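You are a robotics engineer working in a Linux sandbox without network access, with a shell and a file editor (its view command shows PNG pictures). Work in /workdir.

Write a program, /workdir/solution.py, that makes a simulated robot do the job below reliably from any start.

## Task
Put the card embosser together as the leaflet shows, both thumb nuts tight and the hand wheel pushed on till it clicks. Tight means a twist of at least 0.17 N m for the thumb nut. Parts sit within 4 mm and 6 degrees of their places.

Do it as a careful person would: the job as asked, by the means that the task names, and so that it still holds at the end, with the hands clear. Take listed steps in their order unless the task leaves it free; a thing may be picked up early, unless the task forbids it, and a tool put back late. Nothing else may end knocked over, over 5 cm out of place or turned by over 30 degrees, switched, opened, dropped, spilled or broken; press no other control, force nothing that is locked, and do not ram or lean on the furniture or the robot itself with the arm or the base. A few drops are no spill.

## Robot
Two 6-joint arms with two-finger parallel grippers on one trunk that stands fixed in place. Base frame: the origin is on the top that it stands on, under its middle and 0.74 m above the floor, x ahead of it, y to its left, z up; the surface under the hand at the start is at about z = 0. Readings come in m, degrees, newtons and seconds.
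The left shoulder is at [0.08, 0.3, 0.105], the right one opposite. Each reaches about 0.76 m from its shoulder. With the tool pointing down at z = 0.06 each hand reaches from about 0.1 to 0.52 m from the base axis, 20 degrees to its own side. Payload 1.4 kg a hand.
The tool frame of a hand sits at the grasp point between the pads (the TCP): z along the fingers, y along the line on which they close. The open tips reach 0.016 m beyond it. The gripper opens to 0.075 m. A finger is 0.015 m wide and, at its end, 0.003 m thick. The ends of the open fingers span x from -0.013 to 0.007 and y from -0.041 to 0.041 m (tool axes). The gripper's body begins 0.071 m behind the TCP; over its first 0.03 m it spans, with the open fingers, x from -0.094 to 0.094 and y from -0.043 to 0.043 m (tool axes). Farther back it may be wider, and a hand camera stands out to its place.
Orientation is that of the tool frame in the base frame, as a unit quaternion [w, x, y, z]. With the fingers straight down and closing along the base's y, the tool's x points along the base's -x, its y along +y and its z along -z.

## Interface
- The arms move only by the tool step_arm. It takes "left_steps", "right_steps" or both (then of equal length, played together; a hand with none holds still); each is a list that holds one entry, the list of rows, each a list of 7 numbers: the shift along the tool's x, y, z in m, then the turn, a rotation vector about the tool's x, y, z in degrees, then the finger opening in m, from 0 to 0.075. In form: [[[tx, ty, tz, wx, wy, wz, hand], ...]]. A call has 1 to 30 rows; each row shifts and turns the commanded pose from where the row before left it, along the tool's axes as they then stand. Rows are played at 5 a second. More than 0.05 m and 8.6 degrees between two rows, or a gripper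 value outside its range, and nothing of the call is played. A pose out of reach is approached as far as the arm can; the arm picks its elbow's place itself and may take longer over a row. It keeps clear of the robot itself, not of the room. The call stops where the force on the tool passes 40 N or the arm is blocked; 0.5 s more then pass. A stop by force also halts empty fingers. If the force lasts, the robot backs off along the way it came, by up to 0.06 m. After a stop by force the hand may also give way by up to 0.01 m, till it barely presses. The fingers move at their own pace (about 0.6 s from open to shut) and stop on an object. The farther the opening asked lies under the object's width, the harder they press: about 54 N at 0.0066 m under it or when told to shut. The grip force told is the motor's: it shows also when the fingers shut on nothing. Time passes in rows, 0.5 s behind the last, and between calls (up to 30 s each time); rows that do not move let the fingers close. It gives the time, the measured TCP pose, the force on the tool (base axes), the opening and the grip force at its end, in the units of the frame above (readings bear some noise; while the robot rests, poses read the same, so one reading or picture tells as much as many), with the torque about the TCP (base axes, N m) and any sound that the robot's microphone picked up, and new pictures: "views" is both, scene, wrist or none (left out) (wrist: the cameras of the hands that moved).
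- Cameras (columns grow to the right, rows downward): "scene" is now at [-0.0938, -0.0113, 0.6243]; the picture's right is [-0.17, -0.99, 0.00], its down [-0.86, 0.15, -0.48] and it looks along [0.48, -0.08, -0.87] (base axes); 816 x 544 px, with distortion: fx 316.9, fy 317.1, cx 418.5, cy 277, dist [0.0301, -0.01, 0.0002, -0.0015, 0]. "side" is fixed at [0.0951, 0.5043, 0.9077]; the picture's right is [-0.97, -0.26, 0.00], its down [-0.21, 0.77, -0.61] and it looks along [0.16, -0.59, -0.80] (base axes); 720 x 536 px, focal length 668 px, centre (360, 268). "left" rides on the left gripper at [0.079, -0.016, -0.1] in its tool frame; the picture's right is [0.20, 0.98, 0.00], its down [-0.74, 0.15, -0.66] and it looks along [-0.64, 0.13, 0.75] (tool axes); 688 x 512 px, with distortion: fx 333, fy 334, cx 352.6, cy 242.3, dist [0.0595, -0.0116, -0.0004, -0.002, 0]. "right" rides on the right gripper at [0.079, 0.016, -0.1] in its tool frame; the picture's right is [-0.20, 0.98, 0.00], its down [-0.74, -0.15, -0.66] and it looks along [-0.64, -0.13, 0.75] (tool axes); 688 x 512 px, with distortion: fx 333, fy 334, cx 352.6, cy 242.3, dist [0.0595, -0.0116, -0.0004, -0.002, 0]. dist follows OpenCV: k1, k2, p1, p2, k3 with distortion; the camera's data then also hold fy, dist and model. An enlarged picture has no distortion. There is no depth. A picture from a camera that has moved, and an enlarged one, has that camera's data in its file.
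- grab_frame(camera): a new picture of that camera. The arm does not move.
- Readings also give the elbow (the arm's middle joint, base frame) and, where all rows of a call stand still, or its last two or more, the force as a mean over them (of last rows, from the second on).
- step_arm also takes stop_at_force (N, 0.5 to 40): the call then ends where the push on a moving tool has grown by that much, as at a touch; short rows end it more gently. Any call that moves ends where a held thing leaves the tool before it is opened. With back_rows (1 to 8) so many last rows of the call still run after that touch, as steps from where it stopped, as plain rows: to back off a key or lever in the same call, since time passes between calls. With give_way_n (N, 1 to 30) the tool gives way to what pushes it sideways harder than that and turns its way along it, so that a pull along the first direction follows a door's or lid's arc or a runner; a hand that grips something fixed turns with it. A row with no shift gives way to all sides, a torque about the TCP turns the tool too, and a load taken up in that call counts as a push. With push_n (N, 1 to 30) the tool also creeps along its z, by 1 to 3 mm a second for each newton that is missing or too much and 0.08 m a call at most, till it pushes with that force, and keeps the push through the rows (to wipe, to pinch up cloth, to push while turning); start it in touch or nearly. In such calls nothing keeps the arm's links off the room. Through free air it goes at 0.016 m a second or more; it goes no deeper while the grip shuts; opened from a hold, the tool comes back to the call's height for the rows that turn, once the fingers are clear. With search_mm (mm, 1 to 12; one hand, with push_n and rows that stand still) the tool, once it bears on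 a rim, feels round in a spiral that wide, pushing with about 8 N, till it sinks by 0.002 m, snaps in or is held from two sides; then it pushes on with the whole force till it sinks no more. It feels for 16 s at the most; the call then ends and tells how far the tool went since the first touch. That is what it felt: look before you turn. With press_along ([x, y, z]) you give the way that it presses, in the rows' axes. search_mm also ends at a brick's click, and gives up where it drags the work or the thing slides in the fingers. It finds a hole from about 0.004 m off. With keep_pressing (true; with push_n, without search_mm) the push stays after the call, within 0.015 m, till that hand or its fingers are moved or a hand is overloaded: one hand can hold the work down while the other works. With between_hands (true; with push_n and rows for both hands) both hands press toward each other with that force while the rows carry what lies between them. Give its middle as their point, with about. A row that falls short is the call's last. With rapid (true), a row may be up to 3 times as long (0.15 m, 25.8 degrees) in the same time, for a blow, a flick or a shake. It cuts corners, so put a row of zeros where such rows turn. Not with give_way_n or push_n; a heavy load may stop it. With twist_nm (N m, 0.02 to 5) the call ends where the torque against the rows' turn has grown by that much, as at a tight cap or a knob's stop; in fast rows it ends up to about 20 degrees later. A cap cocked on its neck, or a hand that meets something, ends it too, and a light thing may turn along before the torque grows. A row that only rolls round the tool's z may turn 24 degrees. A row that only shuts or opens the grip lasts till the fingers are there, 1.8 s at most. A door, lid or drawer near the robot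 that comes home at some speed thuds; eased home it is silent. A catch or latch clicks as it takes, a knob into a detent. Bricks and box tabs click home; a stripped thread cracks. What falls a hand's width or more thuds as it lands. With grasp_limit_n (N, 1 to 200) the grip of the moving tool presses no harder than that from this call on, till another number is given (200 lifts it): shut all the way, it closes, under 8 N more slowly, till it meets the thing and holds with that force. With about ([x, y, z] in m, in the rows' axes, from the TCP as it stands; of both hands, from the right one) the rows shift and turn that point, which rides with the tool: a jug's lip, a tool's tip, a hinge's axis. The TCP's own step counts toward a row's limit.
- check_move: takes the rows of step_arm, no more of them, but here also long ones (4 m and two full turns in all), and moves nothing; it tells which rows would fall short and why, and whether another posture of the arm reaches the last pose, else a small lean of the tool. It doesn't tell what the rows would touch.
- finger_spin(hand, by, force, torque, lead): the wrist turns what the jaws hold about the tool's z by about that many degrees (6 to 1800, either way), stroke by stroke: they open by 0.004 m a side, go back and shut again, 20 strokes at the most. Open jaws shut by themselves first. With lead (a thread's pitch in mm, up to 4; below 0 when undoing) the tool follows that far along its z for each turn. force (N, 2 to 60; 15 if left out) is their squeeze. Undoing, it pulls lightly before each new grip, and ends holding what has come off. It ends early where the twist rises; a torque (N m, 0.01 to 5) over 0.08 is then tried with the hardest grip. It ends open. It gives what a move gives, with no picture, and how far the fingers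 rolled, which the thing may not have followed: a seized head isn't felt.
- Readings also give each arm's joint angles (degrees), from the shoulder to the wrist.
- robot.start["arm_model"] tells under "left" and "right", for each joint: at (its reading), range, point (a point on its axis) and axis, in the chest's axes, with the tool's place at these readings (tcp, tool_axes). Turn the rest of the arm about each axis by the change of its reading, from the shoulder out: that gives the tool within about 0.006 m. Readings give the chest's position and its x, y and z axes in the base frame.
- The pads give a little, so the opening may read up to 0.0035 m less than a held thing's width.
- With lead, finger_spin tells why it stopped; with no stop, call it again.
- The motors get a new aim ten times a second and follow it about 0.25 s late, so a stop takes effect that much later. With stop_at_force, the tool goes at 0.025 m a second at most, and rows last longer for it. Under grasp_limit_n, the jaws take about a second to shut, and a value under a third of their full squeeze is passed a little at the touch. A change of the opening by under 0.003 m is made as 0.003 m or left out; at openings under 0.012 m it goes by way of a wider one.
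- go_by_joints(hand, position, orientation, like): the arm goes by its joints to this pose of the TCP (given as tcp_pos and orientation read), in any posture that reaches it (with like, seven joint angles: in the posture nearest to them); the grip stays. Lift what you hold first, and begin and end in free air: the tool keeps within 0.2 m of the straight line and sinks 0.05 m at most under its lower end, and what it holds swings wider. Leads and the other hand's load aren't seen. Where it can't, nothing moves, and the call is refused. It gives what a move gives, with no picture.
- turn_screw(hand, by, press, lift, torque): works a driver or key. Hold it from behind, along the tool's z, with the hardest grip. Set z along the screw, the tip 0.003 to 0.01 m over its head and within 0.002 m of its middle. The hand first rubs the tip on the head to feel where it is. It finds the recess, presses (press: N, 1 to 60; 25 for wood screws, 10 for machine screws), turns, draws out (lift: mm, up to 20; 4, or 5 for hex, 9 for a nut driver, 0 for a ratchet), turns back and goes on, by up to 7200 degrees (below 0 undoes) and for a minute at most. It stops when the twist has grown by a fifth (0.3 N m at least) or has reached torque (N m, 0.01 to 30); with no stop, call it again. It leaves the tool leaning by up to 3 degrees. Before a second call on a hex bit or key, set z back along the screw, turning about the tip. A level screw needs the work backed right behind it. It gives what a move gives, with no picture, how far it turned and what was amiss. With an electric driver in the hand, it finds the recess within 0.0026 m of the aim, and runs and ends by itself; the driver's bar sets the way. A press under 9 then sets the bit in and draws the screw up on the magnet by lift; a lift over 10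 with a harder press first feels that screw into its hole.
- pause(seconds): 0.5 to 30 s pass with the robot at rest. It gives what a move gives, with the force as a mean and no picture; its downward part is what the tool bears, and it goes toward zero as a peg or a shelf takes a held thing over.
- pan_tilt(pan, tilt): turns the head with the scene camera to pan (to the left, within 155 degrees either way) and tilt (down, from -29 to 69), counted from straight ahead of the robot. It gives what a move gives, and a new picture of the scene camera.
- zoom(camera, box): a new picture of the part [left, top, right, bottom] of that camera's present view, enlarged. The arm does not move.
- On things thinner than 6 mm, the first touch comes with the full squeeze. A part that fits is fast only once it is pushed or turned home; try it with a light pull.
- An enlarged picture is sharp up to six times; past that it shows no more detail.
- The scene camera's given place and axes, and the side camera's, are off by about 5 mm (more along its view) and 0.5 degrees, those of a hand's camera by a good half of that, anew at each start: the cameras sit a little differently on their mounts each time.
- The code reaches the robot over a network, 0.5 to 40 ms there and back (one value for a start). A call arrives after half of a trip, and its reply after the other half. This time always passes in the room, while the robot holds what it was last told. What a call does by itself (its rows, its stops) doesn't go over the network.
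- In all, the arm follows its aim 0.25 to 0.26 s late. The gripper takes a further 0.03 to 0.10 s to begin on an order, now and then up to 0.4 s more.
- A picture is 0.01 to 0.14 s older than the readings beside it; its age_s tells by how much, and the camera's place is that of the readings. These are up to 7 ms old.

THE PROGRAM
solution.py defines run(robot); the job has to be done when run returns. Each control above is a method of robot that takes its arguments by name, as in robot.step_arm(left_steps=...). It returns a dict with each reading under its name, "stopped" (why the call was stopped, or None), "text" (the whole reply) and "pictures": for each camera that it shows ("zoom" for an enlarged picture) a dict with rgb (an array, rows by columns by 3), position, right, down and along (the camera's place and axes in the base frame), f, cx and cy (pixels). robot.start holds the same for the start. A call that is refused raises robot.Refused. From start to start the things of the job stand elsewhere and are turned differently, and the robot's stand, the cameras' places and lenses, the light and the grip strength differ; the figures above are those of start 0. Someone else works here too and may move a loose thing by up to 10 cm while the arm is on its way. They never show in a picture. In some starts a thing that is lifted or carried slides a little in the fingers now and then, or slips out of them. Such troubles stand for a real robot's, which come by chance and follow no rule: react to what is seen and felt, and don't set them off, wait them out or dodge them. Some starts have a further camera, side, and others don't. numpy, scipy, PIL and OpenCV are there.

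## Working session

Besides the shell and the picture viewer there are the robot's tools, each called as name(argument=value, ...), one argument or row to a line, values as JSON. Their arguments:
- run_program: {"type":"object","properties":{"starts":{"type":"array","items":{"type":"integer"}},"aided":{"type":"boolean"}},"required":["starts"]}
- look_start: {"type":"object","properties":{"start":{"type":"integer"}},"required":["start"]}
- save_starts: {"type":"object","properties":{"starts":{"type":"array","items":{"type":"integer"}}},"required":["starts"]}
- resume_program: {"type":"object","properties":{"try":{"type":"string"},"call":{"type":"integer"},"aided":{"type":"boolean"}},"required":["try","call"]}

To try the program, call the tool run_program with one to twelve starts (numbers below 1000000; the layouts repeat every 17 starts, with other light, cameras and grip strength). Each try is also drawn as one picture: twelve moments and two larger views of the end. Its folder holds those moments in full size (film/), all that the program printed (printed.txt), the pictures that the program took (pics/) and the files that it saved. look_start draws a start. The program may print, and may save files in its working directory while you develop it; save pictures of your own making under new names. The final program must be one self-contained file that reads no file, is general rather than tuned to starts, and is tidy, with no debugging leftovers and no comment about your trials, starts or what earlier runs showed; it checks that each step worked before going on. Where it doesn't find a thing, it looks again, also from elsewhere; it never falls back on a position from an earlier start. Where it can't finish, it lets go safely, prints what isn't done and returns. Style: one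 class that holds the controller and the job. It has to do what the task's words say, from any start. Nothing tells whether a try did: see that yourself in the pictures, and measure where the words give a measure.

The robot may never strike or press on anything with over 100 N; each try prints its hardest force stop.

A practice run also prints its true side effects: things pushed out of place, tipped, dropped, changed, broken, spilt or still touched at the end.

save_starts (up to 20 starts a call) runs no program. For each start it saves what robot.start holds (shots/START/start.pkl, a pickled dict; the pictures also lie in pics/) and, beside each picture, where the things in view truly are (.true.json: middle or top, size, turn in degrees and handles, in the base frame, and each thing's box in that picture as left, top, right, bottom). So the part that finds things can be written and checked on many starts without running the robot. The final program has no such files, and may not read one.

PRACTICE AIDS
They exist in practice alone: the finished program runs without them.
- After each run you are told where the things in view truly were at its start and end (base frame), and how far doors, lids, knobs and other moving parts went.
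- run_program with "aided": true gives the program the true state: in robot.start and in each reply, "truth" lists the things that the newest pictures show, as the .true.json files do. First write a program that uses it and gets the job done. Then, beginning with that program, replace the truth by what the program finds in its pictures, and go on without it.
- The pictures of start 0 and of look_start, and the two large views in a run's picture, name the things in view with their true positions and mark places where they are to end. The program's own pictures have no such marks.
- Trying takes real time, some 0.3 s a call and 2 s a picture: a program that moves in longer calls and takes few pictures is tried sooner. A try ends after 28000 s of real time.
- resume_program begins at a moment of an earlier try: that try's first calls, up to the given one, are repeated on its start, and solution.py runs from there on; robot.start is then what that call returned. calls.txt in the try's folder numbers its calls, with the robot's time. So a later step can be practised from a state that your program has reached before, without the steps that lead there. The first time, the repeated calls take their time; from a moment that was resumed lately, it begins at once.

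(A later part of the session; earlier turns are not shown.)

```bash
cd /workdir && cp -r src src_050 && wc -l src/*.py && sed -n 1,480p src/c_job.py
```

```text
  499 src/a_lib.py
  259 src/b_arm.py
 1047 src/c_job.py
   81 src/z_dev.py
 1886 total


class Assembly:
    """Controls the robot and does the job. LookupError tells that the held part is gone from
    the fingers, RuntimeError that a step can't be done."""

    def __init__(self, robot):
        self.robot, self.reply = robot, robot.start
        self.arm = arm_of(robot.start, 'right')
        self.frame = thing('frame', frame_pieces())
        self.parts = [thing(kind, part_pieces(kind), seat) for kind, seat in STEPS]
        self.room = shape(room_pieces(), 200)
        self.columns = shape([lathe((49, 0), (49, 260), at=self.arm.points[1][:2] / MM, n=12),
                              lathe((55, 0), (55, 600), n=12)], 20)
        self.bulges = [shape([lathe((93, 0), (93, 1))], 30), shape([lathe((38, 0), (38, 62), n=16)], 20),
                       shape([box(70, 110, -5, 37, -128, -94)], 10)]
        self.built, self.site = self.frame, None
        self.hands, self.white, self.held, self.clicked = {}, None, None, False
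        self.attempt, self.mishaps = None, []

    # ------------------------------------------------------------ moving

    def readings(self):
        """The joint readings, sharpened by the finer reading of the TCP."""
        rounded = np.array(self.reply[self.arm.hand + '_joint angles'])[JOINTS] * DEG
        tool, jacobian = chain(self.arm, rounded)
        lever = jacobian[:3]
        miss = self.reply[self.arm.hand + '_tcp_pos'] - tool[:3, 3]
        return rounded + lever.T @ np.linalg.solve(lever @ lever.T + 0.02 * np.eye(3), miss)

    def tool(self):
        return tool_at(self.arm, self.readings())

    def play(self, path, extra=0.0, **options):
        """Sends the joints along a path of wanted readings, with extra angles on top.
        False if the torque or the arm's reach has ended it early."""
        arm = self.arm
        rows = []
        for command in np.clip(np.array(path) + extra - arm.sag, arm.limits[0] + DEG, arm.limits[1] - DEG):
            aim = chain(arm, command)[0]
            whole = difference(aim, arm.aim)
            for left in range(int(max(norm(whole[:3]) / 0.048, norm(whole[3:]) / DEG / 8.4)) + 1, 0, -1):
                step = inverse(arm.aim) @ moved(arm.aim, difference(aim, arm.aim) / left)
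                row = np.r_[step[:3, 3].round(4), (rotation_vector(step) / DEG).round(2)]
                arm.aim = arm.aim @ pose(rotation(row[3:] * DEG), row[:3])
                rows.append([*row.tolist(), float(arm.opening)])
        arm.goal = path[-1]
        for first in range(0, len(rows), 30):
            self.reply = self.robot.step_arm(**{arm.hand + '_steps': [rows[first:first + 30]]}, **options)
            text, stopped = self.reply['text'], self.reply['stopped']
            self.clicked |= 'snap' in text or 'click' in text
            bumped = 'leant on' in text or (stopped and 'left the tool' not in text and 'twist_nm' not in options)
            cut_short = bumped or stopped or 'as far as the arm can' in text
            lost = self.held and ('left the tool' in text or not self.holding(self.held))
            if cut_short or lost:
                arm.goal = self.readings()
            if cut_short:
                arm.aim, arm.adrift = chain(arm, arm.goal)[0], True
            if lost:
                raise LookupError(f'the {self.held.kind} has left the fingers')
            if bumped:
                raise RuntimeError('the arm has run into something')
            if cut_short:
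                return False
        return True

    def moor(self):
        """Sets the commanded pose anew, by a move of the joints, if it is no longer known."""
        arm = self.arm
        if arm.adrift:
            aim = chain(arm, arm.goal)[0]
            try:
                self.reply = self.robot.go_by_joints(
                    hand=arm.hand, position=aim[:3, 3].tolist(), like=np.insert(arm.goal / DEG, 2, 0).tolist(),
                    orientation=np.roll(Rotation.from_matrix(aim[:3, :3]).as_quat(), 1).tolist())
            except self.robot.Refused as refusal:
                print('  moor refused',refusal)#DEV
                return
            print('  moored',(self.readings()-arm.goal)/DEG)#DEV
            arm.aim, arm.sag, arm.empty_sag, arm.adrift = aim, np.zeros(6), np.zeros(6), False

    def follow(self, path, extra=0.0, **options):
        """Plays a path, leading each moving joint by what friction holds it back."""
        path = np.array(path)
        speed = np.diff(np.vstack([self.arm.goal, path]), axis=0)
        total = np.abs(speed).sum(0)
        lead = friction(path) * 0.85 * np.sign(speed) * np.minimum(total / (0.6 * DEG), 1)
        return self.play(path, lead + extra, **options)

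    def glide(self, target, stride=0.008):
        """Moves the tool along a straight line."""
        start = tool_at(self.arm, self.arm.goal)
        step = difference(target, start)
        count = int(max(norm(step[:3]) / stride, norm(step[3:]) / DEG / 4)) + 1
        path = [readings_for(self.arm, moved(start, step * (i + 1) / count)) for i in range(count)]
        if min(slack(self.arm, readings) for readings in path) < -1.5:
            raise RuntimeError('the way is out of reach')
        self.follow(path)

    def shake(self, goal, extra=0.0):
        """Shakes the joints out of their friction, ever more gently, so that they rest on goal."""
        swings = np.repeat(np.linspace(1.3, 0.55, 14) * (-1) ** np.arange(14), 2)
        self.play([goal] * 30, extra + np.outer(np.r_[swings, 0, 0], SHAKE * friction(goal)))

    def settle(self, goal=None):
        """Brings the free arm to rest on goal, and learns how it sags there. More than any load
        explains means that the robot has cut commands short, to keep clear of itself."""
        goal = self.arm.goal if goal is None else goal
        self.moor()
        self.shake(goal)
        sag = self.arm.sag + 0.7 * (self.readings() - goal)
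        self.arm.sag = np.clip(sag, -MOST_SAG, MOST_SAG)
        self.arm.adrift |= np.abs(sag).max() > MOST_SAG

    def set_fingers(self, opening, limit=200):
        self.arm.opening = min(opening, OPEN)
        rows = [[0.0] * 6 + [self.arm.opening]] * 2
        self.reply = self.robot.step_arm(**{self.arm.hand + '_steps': [rows]}, grasp_limit_n=limit)

    def at_height(self, tool, height):
        """Readings for the tool at a height, drawn outward as far as the elbow and the camera need."""
        outward = unit((tool[:3, 3] - self.arm.points[0]) * (1, 1, 0))
        options = []
        for way in range(0, 80, 8):
            readings = raised(self.arm, shift(outward * way) @ tool, height)
            if readings is not None:
                options.append((self.room_gap(readings, self.arm.opening) - 0.1 * way * MM, way, readings))
                if options[-1][0] > -0.1 * way * MM or options[-1][0] < options[0][0]:
                    break
        return max(options)[2] if options else None

    def ladder(self, readings, height, stride=0.02):
        """Readings from these up to a height."""
        tool = tool_at(self.arm, readings)
        heights = np.linspace(tool[2, 3], height, int((height - tool[2, 3]) / stride + 0.9) + 1)[1:]
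        return [readings] + [self.at_height(tool, z) for z in heights]

    def rise(self, millimetres):
        path = self.ladder(self.arm.goal, tool_at(self.arm, self.arm.goal)[2, 3] + millimetres * MM, 0.008)
        self.follow([readings for readings in path if readings is not None])

    def travel(self, target):
        """Takes the tool to the readings target, over whatever stands in between."""
        arm = self.arm
        if target is None:
            raise RuntimeError('the way is out of reach')
        self.moor()

        def gaps(path):
            return np.min([(self.clearance(step, arm.opening), self.room_gap(step, arm.opening)) for step in path], 0)

        need = np.minimum((0.018, 0.006), gaps([arm.goal, target]) - 0.002)
        low = max(tool_at(arm, end)[2, 3] for end in (arm.goal, target))
        best = Record(margin=-np.inf, stops=None)
        for height in np.arange(low, max(low, 0.26) + 0.01, 0.02):
            up, down = self.ladder(arm.goal, height), self.ladder(target, height)
            if any(readings is None for readings in up + down):
                continue
            over = between(arm, up[-1], down[-1])
            if len(over) <= 3 or min(self.lowest(readings) for readings in over) > 0.07:
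                gap = gaps(over)
                if (gap > np.minimum(need, 0) - 0.002).all() and (gap - need).min() > best.margin:
                    best = Record(margin=(gap - need).min(), stops=up + down[::-1])
                if best.margin > 0:
                    break
        if best.stops is None:
            raise RuntimeError('there is no clear way')
        self.follow([step for a, b in zip(best.stops, best.stops[1:]) for step in between(arm, a, b)])

    def hover(self, tool, millimetres=0):
        self.travel(self.at_height(tool, tool[2, 3] + millimetres * MM))

    # ------------------------------------------------------------ room to move

    def hand(self, opening):
        key = round(opening / MM)
        if key not in self.hands:
            self.hands[key] = shape(hand_pieces(key * MM), 3)
        return self.hands[key]

    def standing(self, *without):
        """The models and poses of the things whose places are known."""
        return [(item.coarse, item.pose) for item in [self.frame] + self.parts
                if item.pose is not None and all(item is not other for other in (self.held, *without))]

    def landmarks(self):
        return [part for part in self.parts if part.kind in LANDMARKS and part.fitted is not None]

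    def carried(self, tool, opening):
        load = [(self.held.coarse, tool @ self.held.grip)] if self.held else []
        return [(self.hand(opening), tool)] + load

    def lowest(self, readings):
        movers = self.carried(tool_at(self.arm, readings), self.arm.opening)
        return min(apply(at, model.probes)[:, 2].min() for model, at in movers)

    def clearance(self, readings, opening, loaded=True, without=None):
        """The gap that the hand and its load leave to the frame and the parts."""
        return least_gap(self.carried(tool_at(self.arm, readings), opening)[:1 + loaded], self.standing(without))

    def room_gap(self, readings, opening, loaded=True):
        """The gap that the arm and its load leave to the room and to the robot's columns."""
        gap = least_gap(self.carried(chain(self.arm, readings)[0], opening)[:1 + loaded], [(self.columns, np.eye(4))])
        if self.site is None:
            return gap
        tool = tool_at(self.arm, readings)
        movers = self.carried(tool, opening)[:1 + loaded]
        movers += zip(self.bulges, [*elbow_and_motor(self.arm, readings), tool])
        return min(gap, least_gap(movers, [(self.room, self.site)]))

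    def ease(self, tools, opening, without=None):
        """How comfortably the empty hand takes these poses, in degrees or mm to spare.
        Poses like those that have led to trouble count less."""
        if apply(tools[0], self.hand(opening).probes)[:, 2].min() < -0.004:
            return -99.0
        postures = [readings_for(self.arm, tool) for tool in tools]
        least = min(4.0, *[slack(self.arm, readings) for readings in postures])
        for readings in postures:
            if least > -8:
                least = min(least, self.room_gap(readings, opening, False) / MM / 2,
                            self.clearance(readings, opening, False, without) / MM)
        return least - 1.2 * sum(near(tools[0], failed, 15, 9) for failed in self.mishaps)

    # ------------------------------------------------------------ seeing

    def look(self, points=None):
        """A picture from the wrist camera, enlarged to take in the points."""
        lens = self.arm.lens
        middle, half = lens.size / 2, lens.size / 2
        lens.eye = self.tool() @ self.arm.mount
        if points is not None:
            pixels = np.clip(project(lens, np.array(points)), 0, lens.size)
            half = half * np.clip((np.ptp(pixels, axis=0) / lens.size).max() * 1.1, 0.25, 1)
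            middle = np.clip((pixels.min(0) + pixels.max(0)) / 2, half, lens.size - half)
        corners = np.r_[middle - half, middle + half].round().astype(int).tolist()
        shot = self.robot.zoom(camera=self.arm.hand, box=corners)['pictures']['zoom']
        return picture(shot, lens.eye, self.white)

    def around(self, item, margin):
        """Points that span a thing and a margin in mm round it."""
        at = item.pose if item is not self.held else self.tool() @ item.grip
        return (apply(at, item.coarse.probes)[:, None] + STAR * margin * MM).reshape(-1, 3)

    def blockers(self, item):
        """What may hide a thing from the camera."""
        hand = self.carried(self.tool(), self.reply[self.arm.hand + '_opening'])
        own = [self.frame, *self.landmarks()] if item is self.built else [item]
        return hand[:1 if item is self.held else 2] + self.standing(*own)

    def measure(self, pic, item, at, firmness, reach=12, across=Z, expected=None):
        """Fits a thing that should lie within reach mm of a pose. None if it isn't there."""
        blockers = self.blockers(item)
        pixels = reach * MM * pic.f / norm(apply(at, item.model.middle) - pic.eye[:3, 3])
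        colour = item.kind if item.kind != 'frame' else None
        guess = slide(pic, colour, item.model, at, pixels, blockers, 2 if pixels < 50 else 4, across).pose
        starts = [at, guess] + [guess @ shift(0, y, 0) for y in (-4, 4) if item.kind.endswith('roller')]
        starts += [expected @ shift(0, 0, z) for z in (-8, -4, 4, 8) if expected is not None]
        spin = np.r_[0, 0, 0, at[:3, :3] @ item.spin]
        terms = firmness + 1e7 * np.outer(spin, spin), blockers, at if expected is None else expected
        best = max((fit(pic, item.model, start, *terms) for start in starts), key=lambda found: found.evidence)
        best = refit(pic, item.model, best, *terms)
        best.colour = colour_share(pic, item.kind, item.model, best.pose, blockers)
        tinted = best.colour > (0.25 if best.match > 0.75 else 0.5)
        return best if best.match > 0.6 and (tinted or not colour or item is self.held) else None

    def check_ends(self, pic, part):
        """Turns a part's pose round if the mark of its left end has shown more at the other one."""
        if part.kind in MARKS and part.pose is not None:
            mark, turned = shape(MARKS[part.kind], 0.5), part.pose @ turn(Z, 180)
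            blockers = self.blockers(part) + [(part.coarse, part.pose) for _ in mark.solids]
            facing = abs(unit(apply(inverse(part.pose), pic.eye[:3, 3]))[1])
            plainness = np.clip(3 * (facing - 0.25), 0, 1) if part.kind == 'hand wheel' else 1
            for side, at in ((1, part.pose), (-1, turned)):
                found = fit(pic, mark, at, belief(1, 0.1), blockers, widths=(2.5, 1.5, 1))
                part.votes += side * plainness * found.share * (found.match - 0.45)
            print('  votes %.2f'%part.votes)#DEV
            if part.votes < -0.03:
                part.pose, part.votes = turned, -part.votes

    def search(self, pic, item, attitudes, spots, step=0.04):
        """Looks for a thing that stands near one of some spots, which lie step apart."""
        blockers, closely = self.blockers(item), len(spots) == 1
        colour = cv2.integral(painted(pic, item.kind))
        guesses = []
        for spot in spots:
            middle = spot + apply(attitudes[0], item.model.middle)
            pixel, scale = project(pic, middle), pic.f / norm(middle - pic.eye[:3, 3])
            (left, top), (right, bottom) = np.clip(
                [pixel - step * scale, pixel + step * scale], 0, pic.size).astype(int)
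            tinted = colour[bottom, right] - colour[top, right] - colour[bottom, left] + colour[top, left]
            if in_picture(pic, pixel) and tinted > (0.01 * scale) ** 2:
                reach, level = 16 * np.ceil(0.65 * step * scale / 16), 2 if small(item) and not closely else 4
                guesses += [slide(pic, item.kind, item.coarse, pose(place=spot) @ attitude, reach, blockers[:1], level)
                            for attitude in attitudes]
        guesses.sort(key=lambda guess: -guess.score * min(guess.share + 0.3, 1))
        likely = (guess for guess in guesses if guess.share > 0.4 and self.vacant(pic, item, guess.pose))
        firmness = belief(10, 10) if closely else belief((10, 10, 4), (2, 2, 8))
        fits = [self.measure(pic, item, guess.pose, firmness, 4) for guess in islice(likely, 16 if closely else 8)]
        fits = [found for found in fits if found and min(found.match, found.colour) > 0.7 and found.share > 0.45
                and self.vacant(pic, item, found.pose)]
        return max(fits, key=lambda found: found.evidence, default=None)

    def vacant(self, pic, item, at):
        """Whether a thing could lie there: in the room, not within another, and not just in front
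        of another of its colour, which would then be what the picture shows."""
        if self.frame.pose is None:
            return True
        x, y, _ = apply(inverse(self.site) @ at, item.model.middle)
        behind = apply(at, item.model.inside)
        behind += unit(behind - pic.eye[:3, 3]) * 0.025
        return (x < 0.16 and y > -0.435 and least_gap([(item.coarse, at)], self.standing(item), 0) > -0.0035
                and all(hidden(pic, behind, other.coarse, other.pose).mean() < 0.5 for other in self.parts
                        if other is not item and other.pose is not None and COLOURS[other.kind] == COLOURS[item.kind]))

    def view_of(self, point, yaw, height=0.17):
        """Readings from which the camera has the point well in view."""
        hinge = unit(np.cross(point - self.arm.points[0], Z))
        sight = self.arm.mount[:3, :3] @ (0, -0.36, 1)
        for lean in range(0, 60, 3):
            axes = (turn(hinge, lean) @ turn(Z, yaw) @ turn(Y, 180))[:3, :3]
            eye, way = axes @ self.arm.mount[:3, 3], axes @ sight
            tool = pose(axes, point - eye - way * (point[2] - eye[2] - height) / way[2])
            readings = readings_for(self.arm, tool)
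            if slack(self.arm, readings) > 0 and min(self.clearance(readings, self.arm.opening),
                                                     self.room_gap(readings, self.arm.opening)) > 0.008:
                return readings
        return None

    def see_frame(self, pic, reach=10, firmness=belief(3, 0.7)):
        """Brings the frame's pose, and that of the parts in it, up to date."""
        found = self.measure(pic, self.built, self.frame.pose, firmness, reach, pic.eye[:3, 2], self.site)
        if found:
            self.frame.pose = found.pose
            for part in self.parts:
                if part.fitted is not None:
                    part.pose = found.pose @ part.fitted
        return found

    def view_frame(self):
        self.arm.opening = 0.0
        self.travel(self.view_of(apply(self.site, np.array([-25, 0, 45]) * MM), -40, 0.16))

    def take_landmark(self, part):
        """Measures a fitted part well, so that it can stand in for the frame where that is hidden."""
        self.view_frame()
        pic = self.look()
        for _ in range(3):
            self.built = thing('frame', frame_pieces() + [
                placed(piece, other.fitted) for other in self.landmarks() for piece in part_pieces(other.kind)])
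            self.see_frame(pic)
            found = self.measure(pic, part, part.pose, belief((2, 2, 0.02), (0.01, 0.01, 2), self.frame.pose), 3)
            print('  landmark',self.robot.n,found and ('%.2f'%found.match,fmt(inverse(self.seated(part))@found.pose)),fmt(self.frame.pose))#DEV
            if found:
                part.fitted = inverse(self.frame.pose) @ found.pose

    def see_stud(self, nut):
        """Finds just where the nut's stud stands, since the bridge plate has play on it."""
        stud = shape([lathe((3, 0.5), (3, 10.5), (2, 11.5), n=16)], 0.4)
        pic = self.look(apply(self.seated(nut), STAR * 0.04))
        self.see_frame(pic)
        at = self.frame.pose @ nut.seat
        found = fit(pic, stud, at, belief((1, 1, 0.02), 0.01, at), self.blockers(self.frame), widths=(3, 2, 1.5, 1))
        print('  stud',self.robot.n,'%.2f %.2f'%(found.match,found.share),fmt(inverse(at)@found.pose))#DEV
        pic.items.append((stud,found.pose,True,self.blockers(self.frame)))#DEV
        if found.match > 0.6 and near(found.pose, at, 2, 1):
            nut.seat = inverse(self.frame.pose) @ found.pose

    # ------------------------------------------------------------ getting to know the place

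    def park_left_arm(self):
        """Takes the idle hand up and aside, out of the right arm's way."""
        w, x, y, z = self.reply['left_orientation']
        step = Rotation.from_quat([x, y, z, w]).inv().apply([-0.012, 0.02, 0.008])
        self.reply = self.robot.step_arm(left_steps=[[[*step.tolist(), 0, 0, 0, OPEN]] * 5])

    def align_camera(self, pic):
        """Finds how the camera really sits, from where the fingers show."""
        outline, tool = finger_outline(self.reply[self.arm.hand + '_opening']), self.tool()
        guess = slide(pic, None, outline, tool, 24, across=pic.eye[:3, 2])
        found = fit(pic, outline, guess.pose, belief(5, 0.15), expected=tool)
        return inverse(found.pose) @ pic.eye if found.match > 0.85 else None

    def find_frame(self):
        for point, yaw in (((0.33, -0.04, 0.03), -60), ((0.36, -0.08, 0.03), 10), ((0.33, 0.06, 0.03), 40),
                           ((0.33, -0.2, 0.03), -60)):
            self.travel(self.view_of(np.array(point), yaw, 0.2))
            pic = self.look()
            self.white = pic.white
            found = self.search(pic, self.frame, [turn(Z, angle) for angle in (0, -7, 7, -14, 14)], area(0.05), 0.05)
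            if found:
                self.frame.pose = self.site = found.pose
                return
        raise RuntimeError("the frame isn't to be seen")

    def calibrate(self):
        """Views the frame, which stands level on the table, from several sides, and works out
        the camera's mount and the errors of the joint readings from that."""
        arm, views, mounts = self.arm, [], []
        for x, y, yaw, height in ((30, -20, -55, 0.17), (30, 50, 0, 0.2), (-30, 20, 100, 0.17), (-50, -50, 50, 0.17),
                                  (-10, -60, -10, 0.17)):
            target = self.view_of(apply(self.frame.pose, np.array([x, y, 40]) * MM), yaw, height)
            if target is None:
                continue
            self.travel(target)
            pic = self.look()
            mounts.append(self.align_camera(pic))
            if self.see_frame(pic, 25, belief(15, 5)):
                views.append((self.readings(), inverse(self.frame.pose) @ pic.eye))
        mounts = [difference(mount, arm.mount) for mount in mounts if mount is not None]
        if len(views) < 2 or not mounts:
            raise RuntimeError("the camera can't be calibrated")
        arm.mount = moved(arm.mount, np.median(mounts, axis=0))
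        start = pose(place=self.frame.pose[:3, 3] * (1, 1, 0))

        def misses(x):
            frame = moved(start, np.r_[x[6:9], 0, 0, x[9]])
            errors = [difference(frame @ eye, chain(arm, readings + x[:6])[0] @ arm.mount) for readings, eye in views]
            return np.r_[(errors / np.repeat([1.2 * MM, 0.3 * DEG], 3)).ravel(),
                         x[:6] / (np.array([1, 1, 1, 1.5, 2, 3]) * DEG), x[8] / MM]

        x = least_squares(misses, np.zeros(10), x_scale=0.01).x
        print((misses(x)[:-7].reshape(-1,6)*np.repeat([1.2,.3],3)).round(1))#DEV
        arm.offset = x[:6]
        self.frame.pose = self.site = moved(start, np.r_[x[6:9], 0, 0, x[9]])

    def survey(self, wanted, any_way=False):
        """Looks over the work area, view by view, until the wanted parts are found. A part that may
        have fallen any way is looked for first where the hand now is, and also on the frame."""
        self.set_fingers(0.0)
        views, spots = VIEWS, area(0.04)
        if any_way:
            here = apply(inverse(self.site), self.tool()[:3, 3])[:2] / MM
            views = sorted(views, key=lambda view: norm(view[:2] - here))
            spots = np.vstack([spots, apply(self.site, np.array(PERCHES) * MM)])
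        for x, y, yaw in views:
            target = self.view_of(apply(self.site, np.array([x, y, 15]) * MM), yaw)
            if target is None:
                continue
            self.travel(target)
            pic = self.look()
            for part in sorted(self.parts, key=lambda part: -part.model.radius):
                if part.pose is None:
                    found = self.search(pic, part, attitudes_of(part, any_way), spots)
                    part.pose, part.votes = found and levelled(part, found.pose), 0.0
                    self.check_ends(pic, part)
                    if found and any_way:
                        self.see_lying(part, 20, 8, doubt=True)
            if all(part.pose is not None for part in wanted):
                return

    # ------------------------------------------------------------ choosing a grip

    def seated(self, part, back=0.0, twin=None):
        """The part's pose at its seat, or back mm before it."""
        twin = part.twin if twin is None else twin
        return self.frame.pose @ shift(KINDS[part.kind].way * back) @ part.seat @ twin

    @staticmethod
    def easiest(options, ease_with):
        """The easiest of some options, of which the first are preferred, as (ease, option)."""
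        best = (-99.0, None)
        for index, option in enumerate(options):
            cost = min(0.1 * index, 1.2)
            if best[0] < 3.5 - cost:
                best = max(best, (ease_with(option) - cost, option), key=lambda pair: pair[0])
        return best

    def ease_at(self, part, tool, opening):
        """How easily the hand comes down on a lying part, leaning no more than keeps it in view."""
        if tool[2, 2] > -np.cos(53 * DEG):
            return -99.0
        return self.ease([shift(0, 0, up) @ tool for up in (0, 14, 30)], opening, part)

    def ease_set_down(self, part, spot, lie, grip):
        """How easily the part is stood on a spot, in a way of lying or near enough to fall into it."""
        kind, others = KINDS[part.kind], self.standing(part) + [(self.columns, np.eye(4))]
        attitudes = [resting(part, lie @ turn(grip[:3, 1], short))
                     for short in sorted({0, kind.steady, -kind.steady}, key=abs)]

        def ease_with(at):
```

```bash
cd /workdir && cat src/b_arm.py
```

```text
# ---------------------------------------------------------------- the arm

JOINTS = [0, 1, 3, 4, 5, 6]
STIFFNESS = np.array([80, 80, 80, 10, 10, 10])  # N m per radian
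MOST_SAG = 1.5 * DEG
SHAKE = np.array([1, 1, -1, 1, 1, 1])  # joints that swing like this hardly move the tool
TIP = 15.7  # from the TCP to the fingers' ends
OPEN = 0.075


def arm_of(start, hand):
    """The arm's chain and state. offset leads from joint readings to true angles, sag from
    a command to the readings at rest. goal holds the readings wanted, and aim the commanded
    pose, which is known only roughly while the arm is adrift."""
    model, chest = start['arm_model'][hand], np.array(start['chest position'])
    shot = start['pictures'][hand]
    w, x, y, z = start[hand + '_orientation']
    read = pose(Rotation.from_quat([x, y, z, w]).as_matrix(), start[hand + '_tcp_pos'])
    camera = Rotation.from_matrix(np.c_[shot['right'], shot['down'], shot['along']]).as_matrix()
    return Record(
        hand=hand, zero=np.array(model['at'])[JOINTS] * DEG, limits=np.array(model['range'])[JOINTS].T * DEG,
        points=np.array(model['point'])[JOINTS] + chest, axes=unit(np.array(model['axis'])[JOINTS]),
        home=pose(Rotation.from_matrix(np.transpose(model['tool_axes'])).as_matrix(), model['tcp'] + chest),
        mount=inverse(read) @ pose(camera, shot['position']),
        lens=Record(f=shot['f'], centre=np.array([shot['cx'], shot['cy']]), size=np.array(shot['rgb'].shape[1::-1])),
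        offset=np.zeros(6), sag=np.zeros(6), goal=np.array(start[hand + '_joint angles'])[JOINTS] * DEG,
        aim=read, adrift=True, opening=OPEN)


def chain(arm, angles):
    """The tool's pose and its Jacobian."""
    axes, place, lines_ = np.eye(3), np.zeros(3), []
    for axis, point, angle in zip(arm.axes, arm.points, angles - arm.zero):
        lines_.append((axes @ axis, axes @ point + place))
        axes = axes @ rotation(axis * angle)
        place = lines_[-1][1] - axes @ point
    tool = pose(axes, place) @ arm.home
    along, through = np.array(lines_).transpose(1, 0, 2)
    return tool, np.vstack([np.cross(along, tool[:3, 3] - through).T, along.T])


def tool_at(arm, readings):
    return chain(arm, readings + arm.offset)[0]


def elbow_and_motor(arm, readings):
    """The poses of the elbow and of the wrist's motor, which stands out along its z."""
    link = np.eye(4)
    for index, angle in enumerate((readings + arm.offset - arm.zero)[:4]):
        link = link @ turn(arm.axes[index], angle / DEG, arm.points[index])
        if index == 1:
            elbow = pose(place=apply(link, arm.points[2]))
    return elbow, link @ pose(np.c_[arm.axes[3], np.cross(arm.axes[3], arm.axes[4]), -arm.axes[4]], arm.points[4])


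def readings_for(arm, target):
    """The joint readings at which the tool truly has this pose, or None."""
    x, y = target[:2, 3] - arm.points[0][:2]
    angles = arm.zero.copy()
    angles[0] = np.arctan2(y, x)
    angles[5] = (angles[0] - np.arctan2(-target[0, 1], target[1, 1]) + np.pi) % (2 * np.pi) - np.pi
    for _ in range(25):
        tool, jacobian = chain(arm, angles)
        error = difference(target, tool)
        if np.abs(error).max() < 1e-5:
            return angles - arm.offset
        step = np.linalg.solve(jacobian.T @ jacobian + 1e-6 * np.eye(6), jacobian.T @ error)
        angles += step * min(1, 0.5 / np.abs(step).max())
    return None


def friction(readings):
    """The lag at which each joint starts to slide. The shoulder's grows as the arm reaches out."""
    shoulder = np.maximum(np.asarray(readings) * np.eye(6)[1], -15 * DEG)
    return np.array([0.5, 0.88, 1.2, 0.95, 1.0, 0.72]) * DEG + 0.015 * shoulder


def bend(arm, readings, point, force):
    """How far each joint's command has to lead it for the tool to press with a force at a point."""
    tool, jacobian = chain(arm, readings + arm.offset)
    return np.r_[force, np.cross(point - tool[:3, 3], force)] @ jacobian / STIFFNESS


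def slack(arm, readings):
    """Degrees between the joints and their limits, beyond what shaking them takes."""
    if readings is None:
        return -99.0
    return min((readings - arm.limits[0]).min(), (arm.limits[1] - readings).min()) / DEG - 2.5


def raised(arm, tool, height):
    """Readings for the tool at another height, leaning outward as far as the wrist needs."""
    tool = pose(tool[:3, :3], [*tool[:2, 3], height])
    hinge = unit(np.cross(tool[:3, 3] - arm.points[0], Z))
    for lean in range(0, 60, 3):
        readings = readings_for(arm, turn(hinge, lean, tool[:3, 3]) @ tool)
        if readings is not None:
            readings[5] = np.clip(readings[5], arm.limits[0, 5] + 2.6 * DEG, arm.limits[1, 5] - 2.6 * DEG)
        if slack(arm, readings) > 0:
            return readings
    return None


def between(arm, start, end, stride=0.025, swing=7.0):
    """Readings in even steps from start, which is left out, to end."""
    step = difference(tool_at(arm, end), tool_at(arm, start))
    count = max(norm(step[:3]) / stride, norm(step[3:]) / DEG / swing, np.abs(end - start).max() / DEG / swing)
    return list(np.linspace(start, end, int(count) + 2)[1:])


def grasp(yaw, tilt, anchor, depth):
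    """A tool pose from above whose fingers reach depth past the anchor."""
    return shift(anchor) @ turn(Z, yaw) @ turn(Y, 180 - tilt) @ shift(0, 0, depth - TIP)


# ---------------------------------------------------------------- the parts

def part_kind(width, spread, entry, play, grips, twins, short=0.0, way=Z, hover=22, spare=(), tumbles=(), steady=0):
    """Sizes in mm. width lies between the fingers and spread is their opening before and after
    the grip. The part first meets the frame entry from its seat, along way, may then be off by
    play (along the frame's axes), and is let go short of the seat. twins are the turns that leave
    it looking the same. The spare grips, and those with a narrow opening for tight places, serve
    only to move it to a better place or to right it. tumbles are the other ways in which it can
    lie, and it rights itself from steady degrees."""
    def ranked(*groups):
        return sorted([Record(tool=tool, cost=cost + extra, spread=opening * MM) for options, opening, extra in groups
                       for tool, cost in options], key=lambda grip: grip.cost)

    return Record(width=width * MM, spread=np.array(spread) * MM, entry=entry, way=way, short=short, hover=hover,
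                  play=np.array(play) * MM, twins=twins, grips=ranked((grips, spread[0], 0)),
                  spare=ranked((spare, spread[0], 0), (grips, width + 9, 3), (spare, width + 9, 1)),
                  lies=[np.eye(4), *tumbles], steady=steady)


def across(height, depth, places, yaws=(90,)):
    return [(grasp(yaw, tilt, (0, y, height), depth), abs(tilt - 10) / 12 + abs(y - places[0]) / 10)
            for yaw in yaws for tilt in range(-10, 31, 5) for y in places]


def upright(height, depth):
    return [(grasp(0, tilt, (0, 0, height), depth), abs(tilt - 10) / 12) for tilt in range(-25, 31, 5)]


def all_round(anchor, depth, closings):
    """Grips from every side that close along the y axis of one of the given turns."""
    return [(shift(anchor) @ closing @ grasp(0, tilt, (0, 0, 0), depth), 3 + abs((tilt + 45) % 90 - 45) / 90)
            for closing in closings for tilt in range(0, 360, 5)]


def block_kind(height, entry, depth):
    middle = np.array([0, 0, height / 2])
    return part_kind(19.4, (38, 30), entry, (1, 0.3, 9), upright(height - depth, depth),
                     HALF_TURNS + [turn(axis, 180, middle * MM) for axis in (X, Y)], 3,
                     spare=all_round(middle, 1.5, [np.eye(4), turn(Z, 90), turn(X, 90)]),
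                     tumbles=[turn(Y, 90), turn(X, 90)], steady=22)


HALF_TURNS = [turn(Z, 0), turn(Z, 180)]
ROLLS = [turn(Y, angle) for angle in (0, 10, -10)]
KINDS = {
    'feed table': part_kind(46, (66, 56), 8, (1, 1, 9), across(46.5, 9, (0, -10)), HALF_TURNS,
                            spare=all_round((0, 41.5, 24), 5, [turn(axis, a) for axis in (X, Z) for a in (90, -90)]),
                            tumbles=[turn(X, 90), turn(Y, 90), turn(X, 180)], steady=12),
    'rubber roller': part_kind(32, (50, 42), 62, (1.5, 1.5, 9), across(0, 8, (0, -8, -16, 8), (90, -90)), ROLLS),
    'bearing block': block_kind(20, 50, 4.5),
    'fluted roller': part_kind(32, (50, 44), 30, (1.5, 1.5, 9), across(0, 8, (0, -8)),
                               [roll @ half for roll in ROLLS for half in HALF_TURNS]),
    'pressure block': block_kind(18, 18, 4),
    'bridge plate': part_kind(52, (72, 66), 19, (0.6, 0.6, 9), across(4, 6, (-18, -10)), HALF_TURNS),
    'thumb nut': part_kind(24, (42, 36), 11.5, (0.5, 0.5, 9), upright(9.5, 4),
                           [turn(Z, angle) for angle in sorted(range(-180, 180, 15), key=abs)], 3,
                           spare=all_round((0, 0, 7.5), 1, [np.eye(4)]), tumbles=[turn(Y, 90), turn(Y, 180)], steady=9),
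    'hand wheel': part_kind(51, (70, 64), 18, (1.2, 9, 1.6),
                            [(grasp(90, tilt, (0, y, 0), 8), abs(tilt + 10) / 8 + y / 5)
                             for tilt in range(-37, 3, 3) for y in (0, 3)]
                            + [(grasp(-90, tilt, (0, 0, 0), 8), 2) for tilt in range(0, 25, 8)],
                            [turn(Y, angle) for angle in (0, 10, -10, 20, -20, 30, -30, -40, -46, -52, -58,
                                                          *range(60, 300, 30))],
                            way=Y, hover=14, spare=all_round((0, 0, 0), 3, [turn(Z, 90), turn(Z, -90)]),
                            tumbles=[turn(X, 90), turn(X, -90)], steady=8),
}

# The leaflet's steps: each part and its seat in the frame.
STEPS = [
    ('feed table', (-54, 0, 12)),
    ('rubber roller', (0, 0, 44)),
    ('bearing block', (0, -60, 50)), ('bearing block', (0, 60, 50)),
    ('fluted roller', (0, 0, 76)),
    ('pressure block', (0, -60, 82)), ('pressure block', (0, 60, 82)),
    ('bridge plate', (0, 0, 100)),
    ('thumb nut', (-17, -60, 108)), ('thumb nut', (17, 60, 108)),
    ('hand wheel', (0, 81, 44)),
]
SPOTS = [(-145, -35), (-135, -55), (-160, -10), (-145, 20)]  # bare table before the frame
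PERCHES = list(product((-60, -20, 20), (-60, -20, 20, 60), (8, 56, 96)))  # where a part can rest on the frame
VIEWS = [(-30, -180, -75), (-50, -290, -75), (60, -230, -20), (-110, -250, -60), (-20, -230, 60), (-90, -60, -50),
         (10, -60, 130), (10, 0, 130), (-30, 140, -45), (-150, 140, 10), (10, 140, 90)]  # place and the hand's yaw
PUSH = 30  # newtons that the wheel may need
LEAST_EASE = -1.5  # that the soft arm can make up for
GOES = 14  # at fitting one part
LANDMARKS = ('feed table', 'bridge plate')
KNURLED = ('thumb nut', 'hand wheel')


def thing(kind, pieces, seat=(0, 0, 0)):
    """A thing and what is known of it. A round one has its axis as spin."""
    spin = {'rubber roller': Y, 'fluted roller': Y, 'hand wheel': Y, 'thumb nut': Z}.get(kind, np.zeros(3))
    return Record(kind=kind, model=shape(pieces, rough=0.7 if kind in KNURLED else 0.4), coarse=shape(pieces, 3),
                  seat=shift(seat), spin=spin, pose=None, grip=None, fitted=None, lay=None, gauged=None,
                  twin=np.eye(4), votes=0.0)


def small(item):
    return item.model.radius < 0.04


def likest(part, at, like):
    """Of the poses in which the part looks much the same as at one, the nearest to another."""
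    twins = HALF_TURNS if part.kind in MARKS else KINDS[part.kind].twins
    at = max((at @ twin for twin in twins), key=lambda twin: (twin * like)[:3, :3].sum())
    return at @ turn(part.spin, rotation_vector(inverse(at) @ like) @ part.spin / DEG)


def levelled(item, at):
    """The pose in which a thing would rest on a level top, if that is near the given one."""
    up = unit(at[2, :3] * (1, 0, 1)) if item.spin[1] and abs(at[2, 1]) < 0.7 else at[2, :3].round()
    tilt = np.cross(at[:3, :3] @ up, Z)
    return moved(at, np.r_[0, 0, 0, tilt]) if norm(tilt) < (0.25 if small(item) else 0.11) else at


def resting(item, attitude):
    """The attitude, shifted so that the thing stands on the origin with its middle above it."""
    lowest = apply(attitude, item.coarse.probes)[:, 2].min()
    return pose(place=-np.r_[apply(attitude, item.model.middle)[:2], lowest]) @ attitude


def attitudes_of(part, any_way):
    """The ways in which a part may lie: as it was laid out, or else also tumbled or propped up."""
    lies = KINDS[part.kind].lies if any_way else [np.eye(4)]
    leans = [np.eye(4)] + [turn(axis, 25) for axis in (X, Y) if small(part) and any_way]
    span, attitudes = 180 if len(lies) > 1 or part.kind == 'rubber roller' else 90, []
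    for attitude in [resting(part, lean @ lie) for lie in lies for lean in leans]:
        yaws = [0] if abs(attitude[2, :3] @ part.spin) > 0.99 else range(-span, span, 15 if small(part) else 6)
        attitudes += [shift(0, 0, height) @ turn(Z, yaw) @ attitude for yaw in yaws
                      for height in ((13, 2) if part.kind == 'bridge plate' else (4,))]
    return attitudes


def area(step):
    """A grid of spots on the table."""
    return np.array(list(product(np.arange(0.12, 0.56, step), np.arange(-0.48, 0.2, step), [0])))


def room_pieces():
    """What the hand keeps clear of, from the frame: table, leaflets and the wall at the right."""
    return [box(-600, 600, -700, 700, -60, 0), box(-600, 600, -700, -429, 0, 600),
            prism([(0, 158), (0, 500), (400, 500), (400, 460)], -500, 700, axis=1)]
```

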